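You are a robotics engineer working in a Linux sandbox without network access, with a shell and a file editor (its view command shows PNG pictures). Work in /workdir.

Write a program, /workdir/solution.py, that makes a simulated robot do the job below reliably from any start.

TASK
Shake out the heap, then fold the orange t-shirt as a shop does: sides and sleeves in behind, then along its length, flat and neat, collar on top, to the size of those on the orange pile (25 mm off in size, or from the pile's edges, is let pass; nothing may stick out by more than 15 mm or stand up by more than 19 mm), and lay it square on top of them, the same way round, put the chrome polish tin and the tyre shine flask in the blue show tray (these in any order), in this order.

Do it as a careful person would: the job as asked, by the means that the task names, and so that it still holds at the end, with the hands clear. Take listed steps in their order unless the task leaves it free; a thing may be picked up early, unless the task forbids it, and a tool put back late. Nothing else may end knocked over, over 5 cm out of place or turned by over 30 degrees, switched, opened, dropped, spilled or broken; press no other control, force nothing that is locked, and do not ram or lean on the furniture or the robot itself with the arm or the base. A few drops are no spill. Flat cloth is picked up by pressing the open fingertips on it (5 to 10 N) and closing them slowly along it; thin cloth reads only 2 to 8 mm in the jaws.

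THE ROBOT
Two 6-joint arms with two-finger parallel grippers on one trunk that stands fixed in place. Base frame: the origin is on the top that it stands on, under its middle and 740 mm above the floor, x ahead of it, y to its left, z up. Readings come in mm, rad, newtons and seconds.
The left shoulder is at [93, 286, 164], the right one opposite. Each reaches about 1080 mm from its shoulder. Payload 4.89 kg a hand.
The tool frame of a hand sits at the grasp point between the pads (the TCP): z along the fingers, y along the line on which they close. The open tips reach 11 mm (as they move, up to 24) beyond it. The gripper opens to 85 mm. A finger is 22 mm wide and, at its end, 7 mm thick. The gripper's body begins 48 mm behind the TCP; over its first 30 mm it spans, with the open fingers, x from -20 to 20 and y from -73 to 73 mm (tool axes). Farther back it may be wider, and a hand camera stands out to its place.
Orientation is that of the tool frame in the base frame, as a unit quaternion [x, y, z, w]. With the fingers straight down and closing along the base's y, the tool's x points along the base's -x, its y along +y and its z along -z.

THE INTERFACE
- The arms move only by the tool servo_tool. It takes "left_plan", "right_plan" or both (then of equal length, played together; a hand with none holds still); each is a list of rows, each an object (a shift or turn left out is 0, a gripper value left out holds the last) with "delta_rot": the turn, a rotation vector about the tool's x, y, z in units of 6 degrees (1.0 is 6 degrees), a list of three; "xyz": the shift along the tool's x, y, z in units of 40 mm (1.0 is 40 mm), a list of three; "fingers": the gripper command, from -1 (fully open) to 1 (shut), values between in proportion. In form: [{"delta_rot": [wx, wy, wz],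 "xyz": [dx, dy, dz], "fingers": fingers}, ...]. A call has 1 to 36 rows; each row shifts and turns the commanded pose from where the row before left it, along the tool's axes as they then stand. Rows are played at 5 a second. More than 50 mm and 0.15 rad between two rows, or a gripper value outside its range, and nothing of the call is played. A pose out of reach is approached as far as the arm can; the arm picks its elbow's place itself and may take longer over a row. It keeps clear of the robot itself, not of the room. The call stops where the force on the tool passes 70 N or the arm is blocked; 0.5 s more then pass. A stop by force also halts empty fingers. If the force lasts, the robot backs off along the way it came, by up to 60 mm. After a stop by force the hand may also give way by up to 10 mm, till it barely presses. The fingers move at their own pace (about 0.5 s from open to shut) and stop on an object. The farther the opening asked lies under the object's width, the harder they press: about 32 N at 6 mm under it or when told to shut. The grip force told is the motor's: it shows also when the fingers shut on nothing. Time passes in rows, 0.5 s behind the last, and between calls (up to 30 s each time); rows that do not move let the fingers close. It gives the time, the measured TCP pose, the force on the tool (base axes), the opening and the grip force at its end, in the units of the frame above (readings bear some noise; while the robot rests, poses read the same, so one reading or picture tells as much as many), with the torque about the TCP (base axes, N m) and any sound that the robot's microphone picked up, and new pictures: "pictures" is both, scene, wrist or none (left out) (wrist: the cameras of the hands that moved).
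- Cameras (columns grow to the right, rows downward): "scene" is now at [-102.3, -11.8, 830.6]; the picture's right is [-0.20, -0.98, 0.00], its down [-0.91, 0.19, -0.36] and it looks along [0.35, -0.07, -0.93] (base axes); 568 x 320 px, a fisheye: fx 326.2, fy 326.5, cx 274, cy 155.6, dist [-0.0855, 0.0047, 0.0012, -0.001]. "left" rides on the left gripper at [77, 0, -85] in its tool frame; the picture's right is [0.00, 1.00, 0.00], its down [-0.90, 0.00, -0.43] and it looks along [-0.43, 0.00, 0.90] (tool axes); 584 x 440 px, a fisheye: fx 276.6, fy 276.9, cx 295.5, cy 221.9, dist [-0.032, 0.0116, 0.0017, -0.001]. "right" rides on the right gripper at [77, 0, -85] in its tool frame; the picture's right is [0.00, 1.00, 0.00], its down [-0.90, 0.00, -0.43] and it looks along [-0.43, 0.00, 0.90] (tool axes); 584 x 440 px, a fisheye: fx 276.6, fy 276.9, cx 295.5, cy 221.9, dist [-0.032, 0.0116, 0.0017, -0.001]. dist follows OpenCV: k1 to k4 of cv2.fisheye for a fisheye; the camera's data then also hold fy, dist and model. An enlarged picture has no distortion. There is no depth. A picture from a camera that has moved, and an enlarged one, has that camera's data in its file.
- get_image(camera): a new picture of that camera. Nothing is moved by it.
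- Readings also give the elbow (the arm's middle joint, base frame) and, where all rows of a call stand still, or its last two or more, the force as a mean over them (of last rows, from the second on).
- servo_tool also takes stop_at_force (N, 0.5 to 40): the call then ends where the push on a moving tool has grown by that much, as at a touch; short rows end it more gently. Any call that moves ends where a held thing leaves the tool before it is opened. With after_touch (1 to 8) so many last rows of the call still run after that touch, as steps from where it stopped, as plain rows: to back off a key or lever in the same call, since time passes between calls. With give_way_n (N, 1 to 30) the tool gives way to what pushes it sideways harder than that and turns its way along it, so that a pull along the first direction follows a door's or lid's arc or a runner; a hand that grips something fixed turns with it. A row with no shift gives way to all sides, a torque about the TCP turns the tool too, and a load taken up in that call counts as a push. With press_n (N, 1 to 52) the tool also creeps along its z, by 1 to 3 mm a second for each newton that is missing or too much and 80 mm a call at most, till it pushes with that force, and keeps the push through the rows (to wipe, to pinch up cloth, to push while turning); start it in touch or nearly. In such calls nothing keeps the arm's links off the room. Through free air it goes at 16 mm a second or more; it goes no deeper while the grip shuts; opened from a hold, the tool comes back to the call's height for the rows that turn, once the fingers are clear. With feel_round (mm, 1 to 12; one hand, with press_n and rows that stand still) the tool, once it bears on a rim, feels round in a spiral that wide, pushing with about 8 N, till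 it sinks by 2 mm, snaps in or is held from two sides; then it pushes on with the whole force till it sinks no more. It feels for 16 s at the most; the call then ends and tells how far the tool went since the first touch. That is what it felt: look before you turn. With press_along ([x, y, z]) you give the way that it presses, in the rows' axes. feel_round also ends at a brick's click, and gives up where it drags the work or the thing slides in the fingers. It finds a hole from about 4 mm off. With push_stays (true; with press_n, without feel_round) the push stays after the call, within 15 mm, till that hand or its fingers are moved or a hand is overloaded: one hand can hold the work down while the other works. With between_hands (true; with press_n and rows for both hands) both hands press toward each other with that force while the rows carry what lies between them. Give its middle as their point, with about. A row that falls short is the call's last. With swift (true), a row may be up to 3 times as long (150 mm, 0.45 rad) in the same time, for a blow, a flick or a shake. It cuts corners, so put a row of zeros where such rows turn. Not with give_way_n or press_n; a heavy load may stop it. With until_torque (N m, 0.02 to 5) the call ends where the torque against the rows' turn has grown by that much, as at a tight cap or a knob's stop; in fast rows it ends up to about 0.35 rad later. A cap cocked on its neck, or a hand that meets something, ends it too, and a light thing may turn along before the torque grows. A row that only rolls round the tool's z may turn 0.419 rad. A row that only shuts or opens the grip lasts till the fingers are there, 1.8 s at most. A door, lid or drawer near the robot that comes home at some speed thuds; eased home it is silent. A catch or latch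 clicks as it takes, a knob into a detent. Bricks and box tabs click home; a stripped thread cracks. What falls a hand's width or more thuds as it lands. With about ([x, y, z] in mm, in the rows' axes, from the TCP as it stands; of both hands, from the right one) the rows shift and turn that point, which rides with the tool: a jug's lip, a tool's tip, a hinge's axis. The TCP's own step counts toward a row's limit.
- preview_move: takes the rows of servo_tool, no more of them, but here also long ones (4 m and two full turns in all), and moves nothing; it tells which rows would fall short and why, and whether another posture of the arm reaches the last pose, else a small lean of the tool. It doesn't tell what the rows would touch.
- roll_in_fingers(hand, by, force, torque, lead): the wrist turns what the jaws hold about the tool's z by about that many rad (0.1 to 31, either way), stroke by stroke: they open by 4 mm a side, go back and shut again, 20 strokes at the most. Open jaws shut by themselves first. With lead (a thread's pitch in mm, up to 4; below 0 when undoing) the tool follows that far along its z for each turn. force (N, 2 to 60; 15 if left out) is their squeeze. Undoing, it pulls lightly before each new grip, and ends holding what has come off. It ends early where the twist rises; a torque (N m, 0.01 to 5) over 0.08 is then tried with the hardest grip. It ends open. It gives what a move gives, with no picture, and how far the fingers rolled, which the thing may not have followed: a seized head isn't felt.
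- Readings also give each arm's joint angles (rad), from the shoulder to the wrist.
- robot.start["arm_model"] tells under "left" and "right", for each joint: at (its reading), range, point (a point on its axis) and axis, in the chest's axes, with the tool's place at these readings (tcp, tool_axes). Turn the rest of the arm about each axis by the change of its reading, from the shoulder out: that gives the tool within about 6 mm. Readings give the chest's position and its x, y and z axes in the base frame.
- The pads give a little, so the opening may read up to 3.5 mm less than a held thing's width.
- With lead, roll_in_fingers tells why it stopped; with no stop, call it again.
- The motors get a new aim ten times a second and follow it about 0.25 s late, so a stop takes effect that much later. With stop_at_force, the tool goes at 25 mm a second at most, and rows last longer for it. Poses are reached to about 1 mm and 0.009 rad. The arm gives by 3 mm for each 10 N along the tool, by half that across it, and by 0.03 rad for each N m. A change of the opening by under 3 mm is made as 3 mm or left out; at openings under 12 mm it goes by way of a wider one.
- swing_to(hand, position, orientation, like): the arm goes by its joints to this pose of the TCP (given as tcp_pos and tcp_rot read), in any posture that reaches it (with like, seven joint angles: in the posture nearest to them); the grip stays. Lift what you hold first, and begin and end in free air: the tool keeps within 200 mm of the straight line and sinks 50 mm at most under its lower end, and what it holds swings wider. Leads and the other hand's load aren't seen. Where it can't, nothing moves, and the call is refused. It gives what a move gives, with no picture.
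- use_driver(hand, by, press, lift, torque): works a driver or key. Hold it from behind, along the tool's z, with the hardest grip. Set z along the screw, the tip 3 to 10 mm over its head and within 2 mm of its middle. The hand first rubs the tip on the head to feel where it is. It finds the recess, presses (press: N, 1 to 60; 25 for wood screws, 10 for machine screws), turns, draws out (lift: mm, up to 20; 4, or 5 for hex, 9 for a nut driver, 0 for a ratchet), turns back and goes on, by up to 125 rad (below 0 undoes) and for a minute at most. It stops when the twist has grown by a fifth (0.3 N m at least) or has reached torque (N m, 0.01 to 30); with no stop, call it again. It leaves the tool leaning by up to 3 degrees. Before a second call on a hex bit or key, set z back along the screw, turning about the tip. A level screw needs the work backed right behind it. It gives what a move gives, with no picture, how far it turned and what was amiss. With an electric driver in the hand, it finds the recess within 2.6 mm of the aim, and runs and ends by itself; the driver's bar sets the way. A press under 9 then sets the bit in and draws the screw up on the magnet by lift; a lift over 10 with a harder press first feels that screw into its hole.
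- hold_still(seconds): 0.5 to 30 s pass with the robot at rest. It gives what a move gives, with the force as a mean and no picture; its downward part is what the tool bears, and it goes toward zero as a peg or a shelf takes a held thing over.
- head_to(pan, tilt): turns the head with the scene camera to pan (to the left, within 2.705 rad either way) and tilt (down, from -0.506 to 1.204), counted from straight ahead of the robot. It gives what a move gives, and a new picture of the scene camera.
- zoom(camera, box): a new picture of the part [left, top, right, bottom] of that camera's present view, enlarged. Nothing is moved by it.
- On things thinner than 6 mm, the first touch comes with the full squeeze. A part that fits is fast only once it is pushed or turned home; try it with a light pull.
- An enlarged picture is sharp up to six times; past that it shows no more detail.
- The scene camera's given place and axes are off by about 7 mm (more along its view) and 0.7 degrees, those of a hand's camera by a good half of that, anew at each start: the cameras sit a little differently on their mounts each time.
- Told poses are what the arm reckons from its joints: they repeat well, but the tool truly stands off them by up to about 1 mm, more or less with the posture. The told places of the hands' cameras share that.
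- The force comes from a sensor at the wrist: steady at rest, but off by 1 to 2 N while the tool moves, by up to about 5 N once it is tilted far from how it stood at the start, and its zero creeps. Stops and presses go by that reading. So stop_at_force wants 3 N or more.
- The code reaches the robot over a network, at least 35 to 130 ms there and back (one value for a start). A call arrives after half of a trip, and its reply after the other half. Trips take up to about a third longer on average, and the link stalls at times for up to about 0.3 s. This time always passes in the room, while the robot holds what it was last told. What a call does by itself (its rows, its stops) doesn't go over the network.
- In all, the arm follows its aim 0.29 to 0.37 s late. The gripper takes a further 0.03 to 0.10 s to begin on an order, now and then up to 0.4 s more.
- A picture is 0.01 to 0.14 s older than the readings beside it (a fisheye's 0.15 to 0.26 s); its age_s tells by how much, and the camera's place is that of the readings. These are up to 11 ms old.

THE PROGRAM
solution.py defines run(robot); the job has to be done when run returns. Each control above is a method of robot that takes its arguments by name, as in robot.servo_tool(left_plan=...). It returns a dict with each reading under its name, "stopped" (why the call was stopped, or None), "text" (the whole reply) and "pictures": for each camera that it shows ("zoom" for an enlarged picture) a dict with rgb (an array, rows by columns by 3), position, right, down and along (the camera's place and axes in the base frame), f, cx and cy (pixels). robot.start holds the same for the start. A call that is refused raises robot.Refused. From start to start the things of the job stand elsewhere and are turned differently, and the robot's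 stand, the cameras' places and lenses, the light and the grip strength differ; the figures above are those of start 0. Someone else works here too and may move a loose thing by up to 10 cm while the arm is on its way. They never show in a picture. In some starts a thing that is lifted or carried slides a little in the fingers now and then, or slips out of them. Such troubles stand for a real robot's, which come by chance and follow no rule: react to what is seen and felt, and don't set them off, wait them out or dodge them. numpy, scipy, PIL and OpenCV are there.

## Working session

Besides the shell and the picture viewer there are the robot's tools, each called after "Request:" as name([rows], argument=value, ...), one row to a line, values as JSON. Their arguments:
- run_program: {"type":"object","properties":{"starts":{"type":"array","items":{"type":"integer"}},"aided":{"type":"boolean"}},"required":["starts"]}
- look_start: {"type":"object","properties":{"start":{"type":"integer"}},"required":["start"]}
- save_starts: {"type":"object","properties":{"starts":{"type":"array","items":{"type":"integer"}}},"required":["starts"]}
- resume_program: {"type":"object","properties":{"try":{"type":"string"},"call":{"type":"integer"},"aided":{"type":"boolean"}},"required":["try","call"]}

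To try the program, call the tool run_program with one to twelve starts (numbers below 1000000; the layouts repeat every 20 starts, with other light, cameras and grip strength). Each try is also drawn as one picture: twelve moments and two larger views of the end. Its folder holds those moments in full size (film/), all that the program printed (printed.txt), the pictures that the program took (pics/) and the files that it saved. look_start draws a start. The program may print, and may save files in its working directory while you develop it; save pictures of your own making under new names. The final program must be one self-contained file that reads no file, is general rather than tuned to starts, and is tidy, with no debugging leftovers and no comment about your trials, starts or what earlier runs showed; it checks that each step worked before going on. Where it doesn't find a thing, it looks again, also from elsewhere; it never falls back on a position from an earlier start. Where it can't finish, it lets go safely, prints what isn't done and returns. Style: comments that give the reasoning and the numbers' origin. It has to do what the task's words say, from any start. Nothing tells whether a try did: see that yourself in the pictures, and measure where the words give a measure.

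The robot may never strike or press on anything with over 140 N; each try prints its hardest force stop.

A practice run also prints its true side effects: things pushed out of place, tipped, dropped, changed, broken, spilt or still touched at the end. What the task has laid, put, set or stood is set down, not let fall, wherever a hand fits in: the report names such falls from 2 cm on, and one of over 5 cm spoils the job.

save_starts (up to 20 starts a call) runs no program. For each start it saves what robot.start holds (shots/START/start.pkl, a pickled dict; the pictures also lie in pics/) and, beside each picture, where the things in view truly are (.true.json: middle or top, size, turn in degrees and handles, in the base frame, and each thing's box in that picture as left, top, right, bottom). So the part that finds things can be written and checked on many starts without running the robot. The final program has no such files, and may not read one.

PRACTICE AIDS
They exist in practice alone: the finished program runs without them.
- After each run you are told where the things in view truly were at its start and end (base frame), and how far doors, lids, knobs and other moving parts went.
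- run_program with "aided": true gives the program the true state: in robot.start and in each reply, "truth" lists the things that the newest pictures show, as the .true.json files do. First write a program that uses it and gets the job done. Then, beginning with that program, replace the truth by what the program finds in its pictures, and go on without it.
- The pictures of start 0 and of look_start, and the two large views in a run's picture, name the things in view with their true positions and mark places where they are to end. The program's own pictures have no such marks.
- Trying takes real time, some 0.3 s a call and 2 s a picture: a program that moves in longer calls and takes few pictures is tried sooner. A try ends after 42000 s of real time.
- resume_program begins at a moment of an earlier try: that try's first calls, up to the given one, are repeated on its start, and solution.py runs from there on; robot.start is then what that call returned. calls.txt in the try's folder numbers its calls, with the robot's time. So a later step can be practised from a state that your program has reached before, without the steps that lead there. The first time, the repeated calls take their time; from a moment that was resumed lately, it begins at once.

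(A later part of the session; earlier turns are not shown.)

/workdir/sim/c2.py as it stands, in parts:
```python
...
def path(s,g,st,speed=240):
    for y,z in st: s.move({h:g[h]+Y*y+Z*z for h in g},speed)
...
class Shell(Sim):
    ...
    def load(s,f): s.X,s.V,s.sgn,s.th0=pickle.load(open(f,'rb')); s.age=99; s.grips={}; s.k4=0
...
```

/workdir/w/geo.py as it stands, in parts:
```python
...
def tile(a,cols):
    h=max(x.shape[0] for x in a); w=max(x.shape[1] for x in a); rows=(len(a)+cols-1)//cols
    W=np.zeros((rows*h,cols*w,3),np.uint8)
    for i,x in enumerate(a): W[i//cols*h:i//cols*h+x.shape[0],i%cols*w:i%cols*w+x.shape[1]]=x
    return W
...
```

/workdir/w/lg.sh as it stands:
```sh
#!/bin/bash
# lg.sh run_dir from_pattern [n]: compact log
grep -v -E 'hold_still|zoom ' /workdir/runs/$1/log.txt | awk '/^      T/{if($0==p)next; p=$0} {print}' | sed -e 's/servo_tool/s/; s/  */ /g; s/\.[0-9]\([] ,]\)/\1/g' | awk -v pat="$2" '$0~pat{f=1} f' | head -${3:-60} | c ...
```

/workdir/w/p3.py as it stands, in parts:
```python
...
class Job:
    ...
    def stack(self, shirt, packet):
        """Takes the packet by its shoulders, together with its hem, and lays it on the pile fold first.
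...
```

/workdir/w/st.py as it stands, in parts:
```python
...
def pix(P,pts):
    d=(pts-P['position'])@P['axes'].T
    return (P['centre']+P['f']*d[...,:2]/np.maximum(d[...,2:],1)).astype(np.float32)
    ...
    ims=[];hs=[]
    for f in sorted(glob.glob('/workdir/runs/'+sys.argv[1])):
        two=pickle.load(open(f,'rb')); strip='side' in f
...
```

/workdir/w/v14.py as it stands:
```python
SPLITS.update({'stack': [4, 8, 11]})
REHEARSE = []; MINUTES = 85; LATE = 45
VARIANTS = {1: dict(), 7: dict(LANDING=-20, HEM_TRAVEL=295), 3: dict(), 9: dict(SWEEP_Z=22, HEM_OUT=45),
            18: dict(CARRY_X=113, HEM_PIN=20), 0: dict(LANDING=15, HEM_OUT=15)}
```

View /workdir/w/t.png

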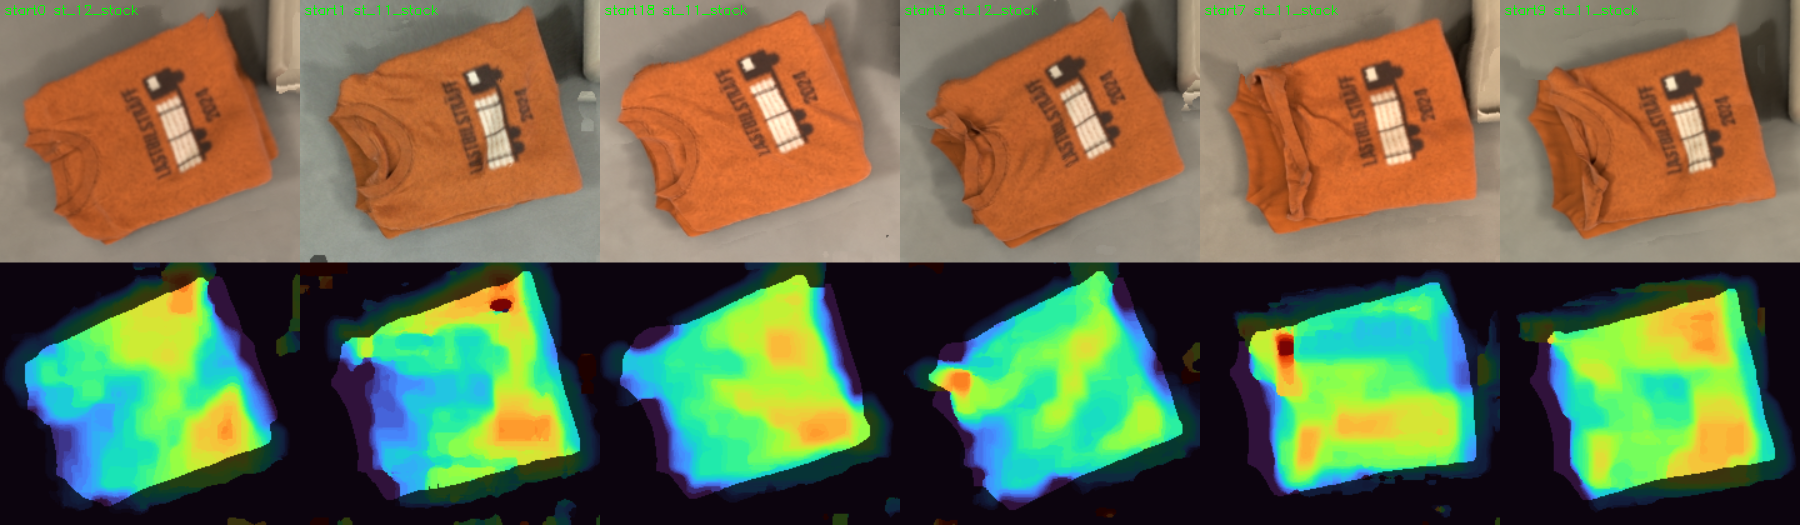

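```bash
cd /workdir; cat > w/big.py <<'EOF'
import sys,glob,pickle,os
sys.path.insert(0,'/workdir/w')
from geo import tile
from st import pix
import numpy as np, cv2
ims=[]
for f in sorted(glob.glob('/workdir/runs/'+sys.argv[1])):
    two=pickle.load(open(f,'rb')); P=two[int(os.environ.get('K',1))]; c=(two[0]['position'][:2]+two[1]['position'][:2])/2+[60,0]
    g=np.stack(np.meshgrid(np.arange(220,-220,-0.7),np.arange(250,-250,-0.7),indexing='ij'),-1)+c
    im=cv2.remap(P['rgb'],pix(P,np.dstack([g,np.full(g.shape[:2],55 if 'stack' in f else 18)])),None,cv2.INTER_CUBIC)[:,:,::-1].copy()
    im=np.uint8(np.clip(im*1.25,0,255)); cv2.putText(im,f.split('/')[3][4:]+' '+os.path.basename(f)[:-4],(4,14),0,0.5,(0,255,0),1); ims.append(im)
cv2.imwrite('/workdir/w/t.png',tile(ims,int(os.environ.get('COLS',3))))
EOF
python3 w/big.py '014_*/st_*stack*'; cp w/t.png w/t1.png; python3 w/big.py '014_*/st_*turn*'; for s in 0 1 18 3 7 9; do echo $s; bash w/lg.sh 014_start$s '== stack' 40 | grep -E '^ ?T|\| R.*w[0-9] |\| R.*w1[0-9] |w7[0-9]|find_pile Box'; done
```

```text
0
 -> find_pile Box([851 18] 0.0deg 286x372)
 -> find_pile Box([725 -11] 26.6deg 286x372)
 T [[392, -317, 10], [484, -371, 8], [373, -278, 16], [474, -264, 5]] [420, -410, 2] 0 45.0
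103 s 7 wall 85 t=191 | L [ 524 -329 7] y177 l27 w9 g31 F[ 0 2. 12] | R [ 320 -321 8] y-2 l27 w10 g28 F[ 0 2 11] 
 T [[395, -317, 8], [489, -354, 39], [372, -280, 16], [474, -264, 5]] [426, -351, 2] 0.25 47.0
106 s 21 wall 107 t=196 | L [ 896 -113 337. ] y-153 l7 w8 g30 F[-2 -1 -0] | R [ 708 -203 337] y27 l35 w8 g24 F[ 4. 1 -2. ] 
 T [[768, -164, 342], [865, -129, 381], [753, -179, 300], [838, -139, 273]] [810, -171, 332] 0.05 383.0
 T [[768, -164, 342], [865, -129, 381], [753, -179, 299], [838, -139, 273]] [810, -171, 332] 0.05 383.0
108 s 12 wall 62 t=199 | L [781 103 58] y-153 l10 w8 g30 F[ 0 -1 1] | R [599 12 61. ] y26 l10 w9 g25 F[ 0 -1 3] 
 T [[663, 48, 53], [747, 93, 102], [670, 1, 47], [759, 16, 52]] [706, 39, 59] 0.22 105.0
112 s 3 wall 23 t=201 | L [767 133 57] y-153 l7 w75 g0 F[ 0 -0 -0] | R [583. 41 56] y26 l6 w75 g0 F[0 0 0] 
 T [[663, 51, 48], [718, 133, 57], [670, 1, 47], [759, 16, 52]] [704, 47, 58] 0.24 85.0
116 s 5 wall 24 t=203 | L [725 220 121] y-153 l25 w75 g0 F[ 1 -0 0] | R [540 128 121. ] y26 l25 w75 g0 F[-0 -0 0] 
 T [[663, 51, 48], [715, 134, 49], [670, 1, 48], [758, 18, 52]] [672, 147, 41] 0.27 85.0
 -> find_pile Box([715 -3] 23.5deg 286x372)
 -> find_pile Box([714 -3] 23.9deg 286x372)
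1
 -> find_pile Box([924 4] 14.0deg 286x372)
 -> find_pile Box([775 -37] 16.5deg 286x372)
 T [[371, -365, 14], [516, -376, 8], [409, -327, 18], [488, -304, 5]] [436, -465, 2] 0.32 43.0
 95 s 7 wall 73 t=185 | L [ 544 -349 7] y178 l27 w11 g21 F[-0 2 8] | R [ 339 -344 7] y-1 l27 w9 g21 F[0 0 8] 
 T [[372, -348, 25], [519, -356, 26], [409, -317, 16], [489, -293, 5]] [443, -400, 11] 0.27 44.0
 98 s 21 wall 106 t=190 | L [ 929 -191 323] y-163 l7 w10 g19 F[-1 -0 -0] | R [ 733 -249 318] y17 l35 w8 g19 F[ 2 0 -0] 
 T [[747, -231, 341], [907, -197, 343], [793, -211, 291], [864, -208, 275]] [849, -257, 292] 0.07 365.0
 T [[747, -231, 340], [907, -197, 343], [793, -212, 291], [864, -206, 275]] [848, -255, 291] 0.07 364.0
100 s 13 wall 75 t=194 | L [859 39 58] y-163 l20 w10 g21 F[-0 -3 3] | R [664 -17 59] y14 l26 w8 g20 F[ 3 -0 2] 
 T [[685, 1, 72], [834, 40, 76], [737, -25, 46], [811, -23, 55]] [788, -33, 59] 0.23 98.0
 T [[685, 1, 71], [834, 40, 76], [737, -25, 46], [811, -23, 55]] [787, -33, 59] 0.23 98.0
104 s 3 wall 26 t=195 | L [849 74 50] y-163 l12 w75 g0 F[-0 -0 0] | R [652 14 51] y15 l19 w75 g0 F[ 1 -0 0] 
 T [[687, 13, 53], [830, 57, 51], [737, -25, 46], [811, -23, 54]] [787, -23, 58] 0.24 85.0
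108 s 6 wall 33 t=198 | L [823 164 113] y-163 l14 w75 g0 F[ 0. 0 -0] | R [625 107 114] y17 l24 w75 g0 F[ 0 -0 -0] 
 T [[687, 12, 44], [829, 57, 50], [737, -25, 47], [812, -23, 54]] [739, 91, 41] 0.27 85.0
 T [[687, 12, 44], [829, 57, 50], [737, -25, 47], [812, -23, 54]] [740, 93, 41] 0.28 85.0
 T [[687, 12, 44], [829, 57, 50], [737, -25, 47], [812, -23, 54]] [739, 95, 41] 0.28 85.0
 -> find_pile Box([781 -42. ] 16.3deg 286x372)
18
 -> find_pile Box([918 -4] -15.9deg 286x372)
 -> find_pile Box([771 -5] 18.4deg 286x372)
 T [[441, -407, 6], [544, -424, 7], [505, -287, 32], [531, -298, 5]] [521, -459, 2] 0.29 44.0
 95 s 7 wall 44 t=179 | L [ 615 -390 6] y177 l27 w8 g40 F[ 0 5 10] | R [ 390 -381 6] y-2 l27 w7 g30 F[-0 1 11] 
 T [[445, -395, 13], [546, -414, 36], [506, -286, 32], [531, -296, 5]] [525, -414, 6] 0.25 44.0
 98 s 20 wall 99 t=184 | L [ 935 -138 350] y-161 l6 w8 g39 F[-1 -1. -1] | R [ 721 -211 349] y18 l38 w5 g40 F[1 2. 1] 
 T [[762, -189, 374], [866, -159, 387], [812, -151, 236], [851, -165, 253]] [852, -185, 352] 0.06 393.0
100 s 13 wall 67 t=188 | L [849 116 57] y-161 l7 w8 g39 F[-0 -1 3] | R [636. 43. 58] y18 l16 w5 g40 F[ 1 -1 5] 
 T [[682, 71, 77], [779, 101, 96], [779, -27, 44], [795, -12, 61]] [774, 66, 67] 0.23 100.0
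104 s 3 wall 23 t=189 | L [840 148. 61] y-161 l9 w75 g0 F[-0 -0 -0] | R [625 78 62. ] y18 l17 w75 g0 F[0 0 0] 
 T [[684, 87, 48], [761, 139, 48], [779, -27, 44], [795, -13, 62]] [740, 147, 42] 0.26 83.0
108 s 6 wall 28 t=191 | L [809 239 124] y-161 l30 w75 g0 F[1. 2 0] | R [594. 168 127] y21 l37 w75 g0 F[-0 0 -0] 
 T [[684, 87, 49], [758, 137, 52], [779, -27, 44], [794, -9, 61]] [736, 146, 41] 0.27 85.0
 -> find_pile Box([765. -4] 24.2deg 286x372)
 -> find_pile Box([765 -5. ] 24.3deg 286x372)
3
 -> find_pile Box([941 71] -0.6deg 286x372)
 -> find_pile Box([797 38] 26.6deg 286x372)
 T [[445, -309, 6], [541, -313, 7], [439, -213, 13], [539, -202, 5]] [502, -351, 2] 0.29 39.0
104 s 7 wall 83 t=195 | L [ 596 -279 6] y176 l27 w9 g41 F[-0 2 12. ] | R [ 392 -269 7] y-2 l27 w8 g41 F[-0 2 15] 
 T [[450, -283, 24], [542, -303, 29], [438, -211, 15], [537, -199, 5]] [506, -300, 5] 0.24 45.0
107 s 22 wall 108 t=200 | L [969 -73 346] y-153 l7 w9 g38 F[-2 -0 0. ] | R [ 787 -169. 341] y27 l56 w7 g39 F[ 1 0 -1] 
 T [[818, -135, 376], [919, -102, 386], [820, -140, 278], [914, -109, 253]] [887, -132, 351] 0.06 393.0
 T [[818, -135, 375], [919, -102, 386], [820, -140, 278], [914, -109, 253]] [887, -132, 351] 0.06 392.0
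109 s 12 wall 62 t=203 | L [851 162 57] y-153 l6 w9 g38 F[-0 -1 3] | R [668 72 59] y26 l24 w8 g39 F[ 0 -2 2] 
 T [[710, 100, 88], [800, 139, 101], [744, 33, 54], [835, 52, 57]] [777, 105, 68] 0.24 104.0
 T [[710, 100, 88], [800, 140, 101], [744, 33, 54], [834, 52, 57]] [777, 105, 68] 0.24 104.0
 T [[710, 100, 88], [800, 140, 101], [744, 33, 54], [834, 52, 57]] [777, 105, 68] 0.23 104.0
113 s 3 wall 21 t=205 | L [835 192 61] y-153 l10 w74 g0 F[ 0 -0 1. ] | R [650 101. 64] y27 l26 w74 g0 F[ 0 -0 0] 
 T [[703, 130, 54], [774, 178, 63], [744, 33, 53], [835, 52, 58]] [783, 105, 66] 0.26 82.0
117 s 6 wall 25 t=207 | L [791 279 126. ] y-153 l32 w74 g0 F[1 0 0] | R [607 186 128] y33 l44 w74 g0 F[-0 0 0] 
 T [[704, 131, 49], [768, 180, 56], [744, 33, 54], [834, 53, 58]] [762, 175, 66] 0.27 89.0
 T [[704, 131, 49], [768, 180, 56], [744, 33, 54], [834, 53, 58]] [762, 175, 67] 0.27 89.0
 -> find_pile Box([798 43] 25.0deg 286x372)
7
 -> find_pile Box([952 -23] 4.8deg 286x372)
 -> find_pile Box([829 -45] 11.5deg 286x372)
 T [[417, -373, 8], [576, -400, 10], [466, -306, 14], [547, -273, 5]] [528, -451, 2] 0 53.0
 95 s 7 wall 67 t=189 | L [ 625 -361 8] y177 l27 w9 g36 F[-1. 1 10] | R [ 421 -353 7] y-2 l27 w8 g36 F[2. 2 8] 
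 T [[418, -357, 14], [578, -387, 33], [465, -299, 15], [547, -269, 5]] [530, -392, 2] 0.25 54.0
 98 s 20 wall 97 t=194 | L [ 972 -226 333] y-168 l5 w9 g33 F[-2 -0 -0] | R [ 771 -266. 331. ] y12 l47 w7 g36 F[ 3 1 -2. ] 
 T [[763, -267, 333], [926, -243, 369], [817, -254, 282], [882, -244, 246]] [881, -273, 325] 0.08 381.0
 T [[763, -267, 333], [926, -243, 369], [817, -253, 282], [881, -243, 247]] [880, -272, 325] 0.08 381.0
100 s 13 wall 73 t=198 | L [918 39 57. ] y-168 l21 w9 g34 F[-1 -2 4] | R [717 -2 63] y6 l39 w8 g37 F[ 2 -2 7] 
 T [[711, -1, 66], [871, 34, 95], [776, -40, 59], [850, -62, 54]] [831, -13, 66] 0.22 103.0
104 s 4 wall 35 t=200 | L [909 75 50] y-168 l13 w75 g1 F[ 0 -0 0] | R [706 33 50] y8 l35 w76 g3 F[ 0 -2 5] 
 T [[718, 24, 48], [866, 74, 62], [777, -37, 59], [850, -61, 55]] [831, -8, 72] 0.24 84.0
 T [[718, 24, 48], [866, 74, 62], [777, -37, 59], [850, -61, 55]] [831, -8, 71] 0.24 84.0
108 s 6 wall 31 t=202 | L [891 168 111] y-168 l13 w75 g0 F[0 0 0] | R [689 128 117] y14 l42 w75 g0 F[ 1. 1 -1] 
 T [[718, 25, 49], [863, 78, 57], [777, -37, 60], [849, -62, 55]] [825, 42, 74] 0.25 104.0
 T [[718, 25, 49], [863, 78, 57], [777, -37, 60], [849, -62, 55]] [826, 41, 73] 0.25 102.0
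 T [[718, 25, 49], [863, 78, 57], [777, -37, 60], [849, -62, 55]] [825, 42, 73] 0.25 103.0
 -> find_pile Box([834 -51] 11.6deg 286x372)
9
 -> find_pile Box([962 3] 7.2deg 286x372)
 -> find_pile Box([783 -34] 14.7deg 286x372)
 T [[433, -380, 11], [557, -366, 10], [435, -332, 15], [537, -312, 5]] [485, -461, 2] 0 41.0
 96 s 7 wall 83 t=186 | L [ 587 -359 9. ] y177 l27 w10 g32 F[-0 0 10] | R [ 383 -350 7] y-2 l27 w8 g34 F[ 0 -0 8] 
 T [[433, -364, 30], [556, -359, 16], [436, -327, 13], [537, -306, 6]] [488, -392, 16] 0.25 45.0
 99 s 20 wall 103 t=191 | L [ 931 -191 328] y-165 l7 w9 g29 F[-2 -1. -0] | R [ 732 -244 325] y14 l37 w7 g31 F[ 2 -1 -1] 
 T [[761, -223, 363], [900, -196, 335], [777, -210, 308], [865, -193, 287]] [847, -253, 326] 0.08 368.0
 T [[761, -223, 363], [901, -195, 335], [776, -209, 308], [865, -193, 287]] [847, -253, 326] 0.07 368.0
101 s 13 wall 75 t=195 | L [867 45 58] y-164 l18 w9 g32 F[-1 -5 6] | R [669 -4. 59] y12 l25 w7 g31 F[ 1 -2 2] 
 T [[706, 22, 87], [837, 42, 64], [732, -8, 44], [819, -8, 50]] [784, -11, 75] 0.21 100.0
105 s 3 wall 27 t=197 | L [859 82 55] y-165 l10 w75 g0 F[-0 -1 1] | R [659 29 57. ] y13 l21 w75 g0 F[ 0 -2 0. ] 
 T [[709, 42, 56], [831, 52, 54], [732, -8, 44], [817, -8, 54]] [791, -12, 74] 0.23 94.0
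 T [[709, 42, 56], [831, 52, 54], [732, -8, 44], [817, -8, 54]] [791, -12, 73] 0.23 93.0
 T [[709, 42, 56], [831, 52, 54], [732, -8, 44], [817, -8, 54]] [791, -12, 74] 0.23 93.0
109 s 6 wall 29 t=199 | L [834 172 119] y-165 l16 w75 g0 F[-0 -0 0] | R [635 122 123] y16 l30 w75 g0 F[ 0 -0 0] 
 T [[712, 42, 51], [830, 52, 58], [732, -8, 44], [818, -8, 55]] [765, 86, 55] 0.24 86.0
 T [[712, 42, 51], [830, 52, 58], [732, -8, 44], [818, -8, 55]] [765, 86, 56] 0.24 86.0
 T [[712, 42, 51], [830, 52, 58], [732, -8, 44], [818, -8, 55]] [765, 86, 55] 0.24 86.0
 -> find_pile Box([782 -36] 12.8deg 286x372)
```

View /workdir/w/t1.png

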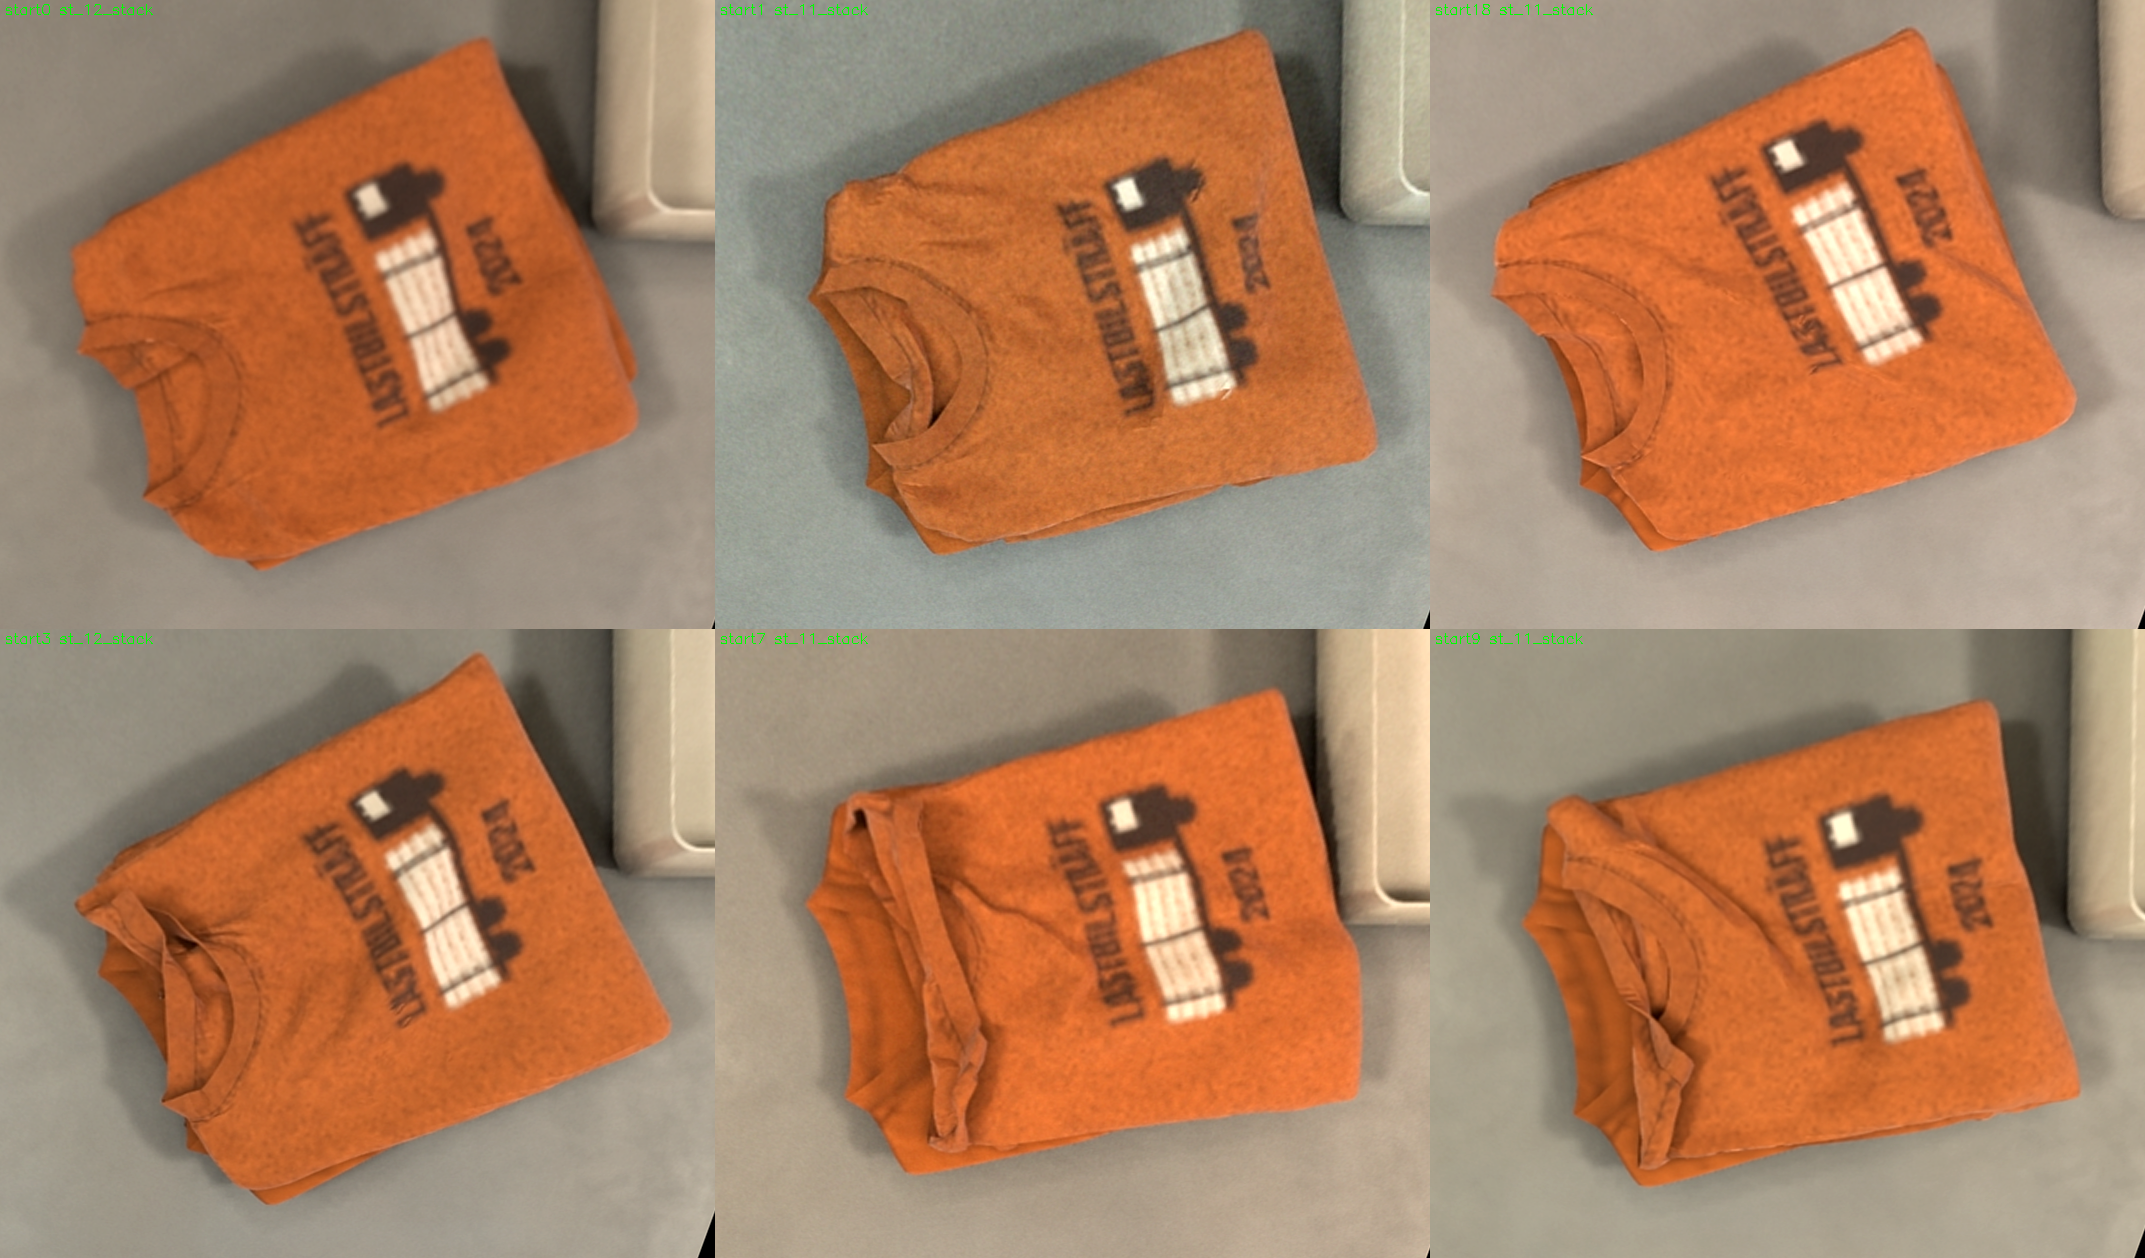

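View /workdir/w/t.png

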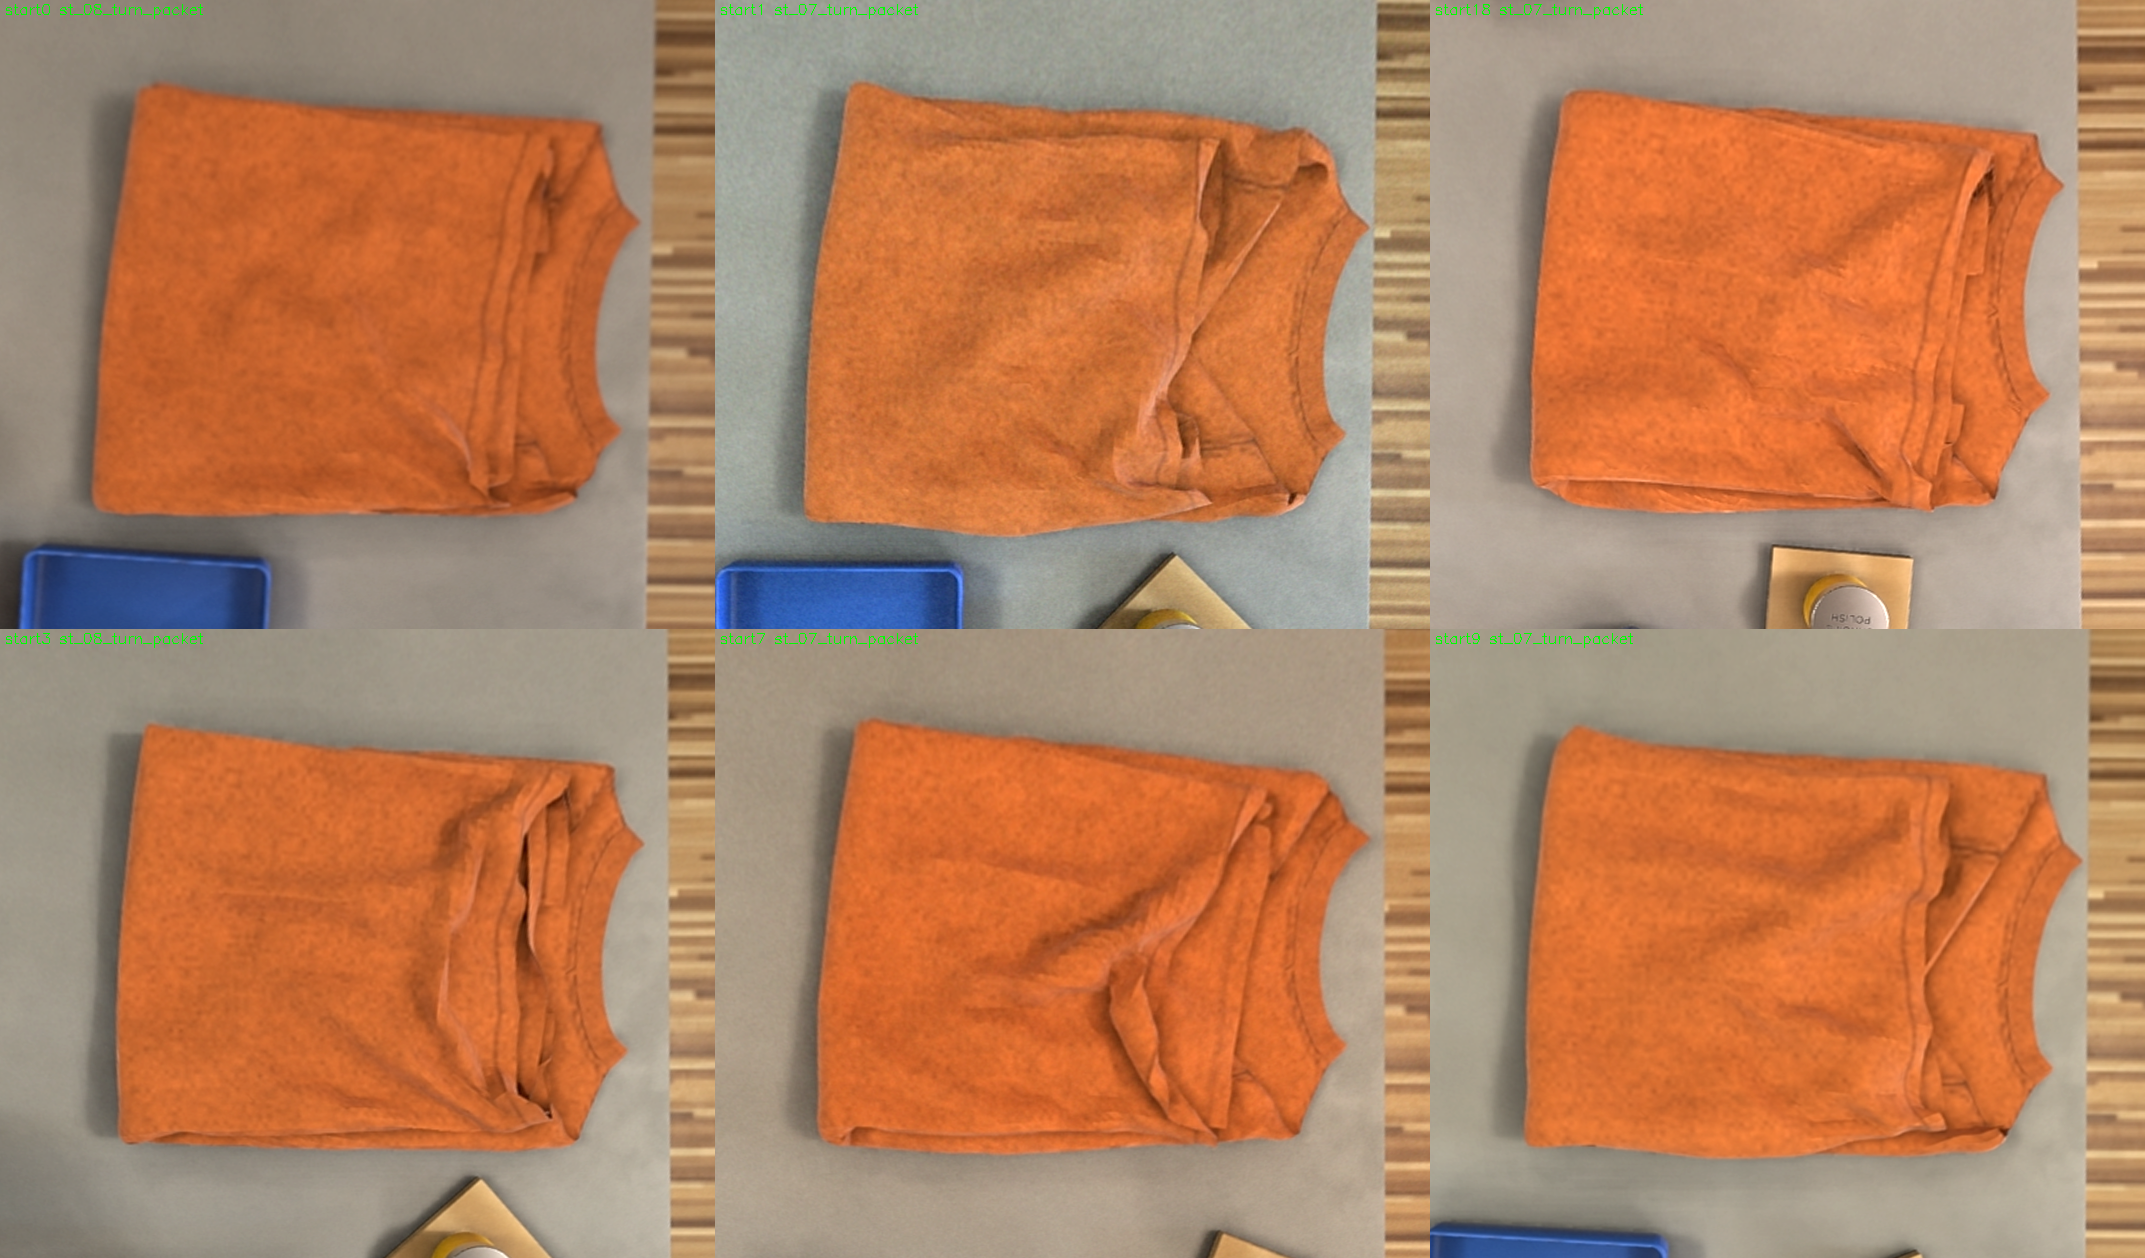

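```bash
cd /workdir; wc -l w/p1.py w/p2.py w/p3.py w/hx.py w/r1.py w/r2.py w/v14.py; cat w/p1.py
```

```text
  245 w/p1.py
  263 w/p2.py
  551 w/p3.py
   67 w/hx.py
   39 w/r1.py
   76 w/r2.py
    4 w/v14.py
 1245 total
"""Folds a heaped t-shirt onto the pile of folded ones, then puts the tin and the flask in the tray.

Lengths are in mm and angles in rad. All places are in the bench's axes: u runs along the bench,
away from the robot, v across it to the left, z up from its top.

The shirt is handled in short actions. Each ends with the shirt lying free, and a picture from
above then decides on the next one, so a slip or a poor fold is simply met by an earlier action:

  heap -> diagonal -> face down, far side folded -> strip -> packet -> turned round -> on the pile
"""
import cv2
import numpy as np
from scipy.spatial.transform import Rotation

L, R = "left", "right"
DEG = np.pi / 180
UP = np.array([0.0, 0.0, 1.0])
TO_BENCH = Rotation.from_rotvec(-45 * DEG * UP)  # the robot is mounted at 45 degrees to its bench
FINGERS_DOWN = Rotation.from_quat([0, 1, 0, 0])

# The arms, from robot.start["arm_model"]: where their feet stand, the shoulder's height, the length
# of upper arm plus forearm, and the wrist's offsets (behind the TCP, sideways, along the last link).
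FOOT = {L: np.array([339.0, 255.0]), R: np.array([-255.0, -339.0])}
SHOULDER_Z, ARM_LENGTH, WRIST_BACK, WRIST_SIDE, WRIST_LINK = 164, 817, 242, 134, 100
MAX_STRETCH = 0.985  # of ARM_LENGTH; the elbow's stop is just beyond
# An arm's own foot and shoulder keep its fingertips this far from their axis: on the bench, and above them.
FOOT_CLEARANCE, SHOULDER_CLEARANCE = 140, 105
OPEN, FINGER, FINGER_WIDTH = 85, 7, 22


class Trouble(Exception):
    """An action did not work out. The hands let go and the scene is looked at again."""


def vec(*values):
    return np.array(values, float)


def norm(a):
    return np.linalg.norm(a, axis=-1)


def unit(a):
    return a / norm(a)


def heading(angle):
    return vec(np.cos(angle), np.sin(angle))


def angle_of(d):
    return np.arctan2(d[1], d[0])


def left_of(d):
    return vec(-d[1], d[0])


def right_of(d):
    return vec(d[1], -d[0])


def wrap(angle, period=2 * np.pi):
    return (angle + period / 2) % period - period / 2


# ------------------------------------------------------------------------------------------ arms

def tip_reach(gap):
    """How far the fingertips stand beyond the TCP: they swing on 57 mm links, from 11 to 24 mm."""
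    return np.sqrt(57 ** 2 - (gap / 2 - 5.5) ** 2) - 32.7


def tilt(lean):
    """The turn that makes downward fingers point towards `lean`, by as many rad as it is long."""
    return Rotation.from_rotvec([lean[1], -lean[0], 0])


class Pose:
    """A hand, told by the point between its fingertips, since that is what holds the cloth.

    yaw is the way the hand's camera faces; the jaws close across it. gap None keeps the opening.
    """

    def __init__(self, at, z, yaw, lean=(0, 0), gap=None):
        self.at, self.z, self.yaw, self.lean, self.gap = vec(*at), z, yaw, vec(*lean), gap

    @classmethod
    def of(cls, tips, rotation, near_yaw=0):
        along = rotation.apply(UP)
        lean = along[:2] / max(norm(along[:2]), 1e-9) * np.arccos(np.clip(-along[2], -1, 1))
        facing = (tilt(lean).inv() * rotation).apply([-1, 0, 0])
        return cls(tips[:2], tips[2], near_yaw + wrap(angle_of(facing) - near_yaw), lean)

    @property
    def tips(self):
        return vec(*self.at, self.z)

    @property
    def rotation(self):
        return tilt(self.lean) * Rotation.from_rotvec(self.yaw * UP) * FINGERS_DOWN

    def but(self, **changes):
        return Pose(**{**vars(self), **changes})

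    def turned(self, rotvec):
        """Turned about the fingertips."""
        return Pose.of(self.tips, Rotation.from_rotvec(rotvec) * self.rotation, self.yaw).but(gap=self.gap)

    def towards(self, other, share):
        return Pose(*(getattr(self, k) + share * (getattr(other, k) - getattr(self, k))
                      for k in ("at", "z", "yaw", "lean")))


def arm_stretch(hand, tcp, along):
    """How far the arm is stretched (1 is straight), and its wrist's distance from its foot's axis."""
    wrist = tcp - WRIST_BACK * along - vec(*FOOT[hand], SHOULDER_Z)
    radius = norm(wrist[..., :2])
    offset = np.arcsin(WRIST_SIDE / np.maximum(radius, WRIST_SIDE))
    swing = np.arctan2(wrist[..., 1], wrist[..., 0]) + (offset if hand == L else -offset)
    side = np.stack([-np.sin(swing), np.cos(swing), 0 * swing], -1)
    link = np.cross(along, side)
    forearm_end = wrist - WRIST_LINK * link / (norm(link)[..., None] + 1e-9)
    return np.sqrt(np.maximum(norm(forearm_end) ** 2 - WRIST_SIDE ** 2, 0)) / ARM_LENGTH, radius


def within_reach(hand, pose, gap):
    """The TCP and rotation for a pose, leaned about the fingertips as little as the arm needs."""
    outward = unit(pose.at - FOOT[hand])
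    angles = np.arange(-100, 101) * DEG
    turns = Rotation.from_rotvec(np.outer(angles, [outward[1], -outward[0], 0]))
    along = turns.apply(pose.rotation.apply(UP))
    tcp = pose.tips - tip_reach(gap) * along
    stretch, radius = arm_stretch(hand, tcp, along)
    # Near the bench the wrist must stay 268 mm from the foot's axis to clear the shoulder, above it 240.
    least_radius = np.interp(pose.z, [80, 180], [268, 240])
    excess = np.maximum(stretch - MAX_STRETCH, 0) * ARM_LENGTH + np.maximum(least_radius - radius, 0)
    best = int(np.argmin(excess + np.abs(angles) + 1e3 * (along[:, 2] > 0.05)))
    return tcp[best], turns[best] * pose.rotation


def resting(hand, pose, height):
    """The pose raised or lowered till the lowest corner of its fingertips is at that height."""
    rise_x, rise_y, _ = np.abs(within_reach(hand, pose.but(z=height + 10), pose.gap)[1].as_matrix()[2])
    return pose.but(z=height + FINGER_WIDTH / 2 * rise_x + (pose.gap / 2 + FINGER) * rise_y)


class Arms:
    """Turns waypoints into rows of servo_tool, and keeps the newest readings."""

    def __init__(self, robot):
        self.robot, self.state = robot, robot.start
        self.asked = {hand: self.gap(hand) for hand in (L, R)}

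    def gap(self, hand):
        return min(self.state[hand + "_grip_width"], OPEN)

    def push(self, hand):
        """The upward force on the hand. Its zero creeps, so only differences count."""
        return self.state[hand + "_contact_force"][2]

    def moment(self, hand):
        return TO_BENCH.apply(self.state[hand + "_moment"])

    def tool(self, hand):
        return (TO_BENCH.apply(self.state[hand + "_tcp_pos"]),
                TO_BENCH * Rotation.from_quat(self.state[hand + "_tcp_rot"]))

    def pose(self, hand):
        tcp, rotation = self.tool(hand)
        joints = self.state[hand + "_joint angles"]
        # The first and last joint tell on which turn the yaw is, so that no move winds the wrist up.
        rough_yaw = (joints[0] - joints[-1]) * (1 if hand == R else -1) - 45 * DEG
        return Pose.of(tcp + tip_reach(self.asked[hand]) * rotation.apply(UP), rotation, rough_yaw)

    def rows(self, ways, steps):
        """The rows for each hand, evenly paced within each leg, and the leg that each row belongs to."""
        last = {hand: self.tool(hand) for hand in ways}
        start = {hand: self.pose(hand) for hand in ways}
        gaps = dict(self.asked)
        plans, legs = {hand: [] for hand in ways}, []
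        for leg, step in enumerate(steps):
            goal = {hand: way[min(leg, len(way) - 1)] for hand, way in ways.items()}
            before = dict(gaps)
            gaps.update({hand: g.gap for hand, g in goal.items() if g.gap is not None})

            def tool_at(hand, share):
                gap = before[hand] + share * (gaps[hand] - before[hand])
                return within_reach(hand, start[hand].towards(goal[hand], share), gap)

            turn = np.clip(step / 340, 0.14, 0.42)  # just under the limits of plain and swift rows
            shares, effort = np.linspace(0, 1, 13), np.zeros(13)
            for hand in ways:
                tools = [last[hand]] + [tool_at(hand, s) for s in shares[1:]]
                for i, (a, b) in enumerate(zip(tools, tools[1:]), 1):
                    effort[i] = max(effort[i], norm(b[0] - a[0]) / step, (a[1].inv() * b[1]).magnitude() / turn, 1e-6)
            count = int(np.ceil(effort.sum()))
            for share in np.interp(np.arange(1, count + 1) / count, np.cumsum(effort) / effort.sum(), shares):
                moves = {}
                for hand in ways:
                    (p0, r0), (p1, r1) = last[hand], tool_at(hand, share)
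                    moves[hand] = (p1 - p0, (r0.inv() * r1).as_rotvec(), r0)
                    last[hand] = p1, r1
                # The lean for reach can set in abruptly; such a row is cut up to stay within the limits.
                limit = 3 if step > 50 else 1
                parts = int(max(max(norm(d) / 49.5, norm(w) / 0.149) for d, w, _ in moves.values()) / limit) + 1
                for part in range(parts):
                    legs.append(leg)
                    for hand, (shift, spin, r0) in moves.items():
                        axes = r0 * Rotation.from_rotvec(spin * part / parts)
                        row = {"xyz": (axes.inv().apply(shift) / parts / 40).tolist(),
                               "delta_rot": (spin / parts / (6 * DEG)).tolist()}
                        if goal[hand].gap is not None:
                            row["fingers"] = float(1 - 2 * goal[hand].gap / OPEN)
                        plans[hand].append(row)
            start = goal
        return plans, legs

    def move(self, ways, step=48, **options):
        """Plays the hands' lists of poses together. step is the mm per row, one for all legs or one each."""
        count = max(map(len, ways.values()))
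        steps = list(np.broadcast_to(step, count))
        plans, legs = self.rows(ways, steps)
        if max(steps) > 50:
            options["swift"] = True
        for first in range(0, len(legs), 36):
            part = {hand: plan[first:first + 36] for hand, plan in plans.items()}
            self.state = self.robot.servo_tool(**{hand + "_plan": rows for hand, rows in part.items()}, **options)
            short = [int(text.split()[1].strip(",")) for key, text in self.state.items() if "out of reach" in key]
            for hand, rows in part.items():
                for row in rows[:min(short, default=36)]:
                    self.asked[hand] = (1 - row["fingers"]) * OPEN / 2 if "fingers" in row else self.asked[hand]
            if self.state["stopped"]:
                self.asked.update({hand: self.gap(hand) for hand in ways})
                if "stop_at_force" in options:
                    return
                raise Trouble("a move was stopped: " + self.state["stopped"])
            if short:
                # A row that falls short ends the call. A waypoint may be skipped, the goal may not.
                leg = legs[first + min(short) - 1] + 1
                if leg < count:
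                    rest = {hand: way[min(leg, len(way) - 1):] for hand, way in ways.items()}
                    return self.move(rest, steps[leg:], **{k: v for k, v in options.items() if k != "swift"})
                if any(norm(self.pose(hand).tips - way[-1].tips) > 15 for hand, way in ways.items()):
                    raise Trouble("a hand can't get to its goal")
```

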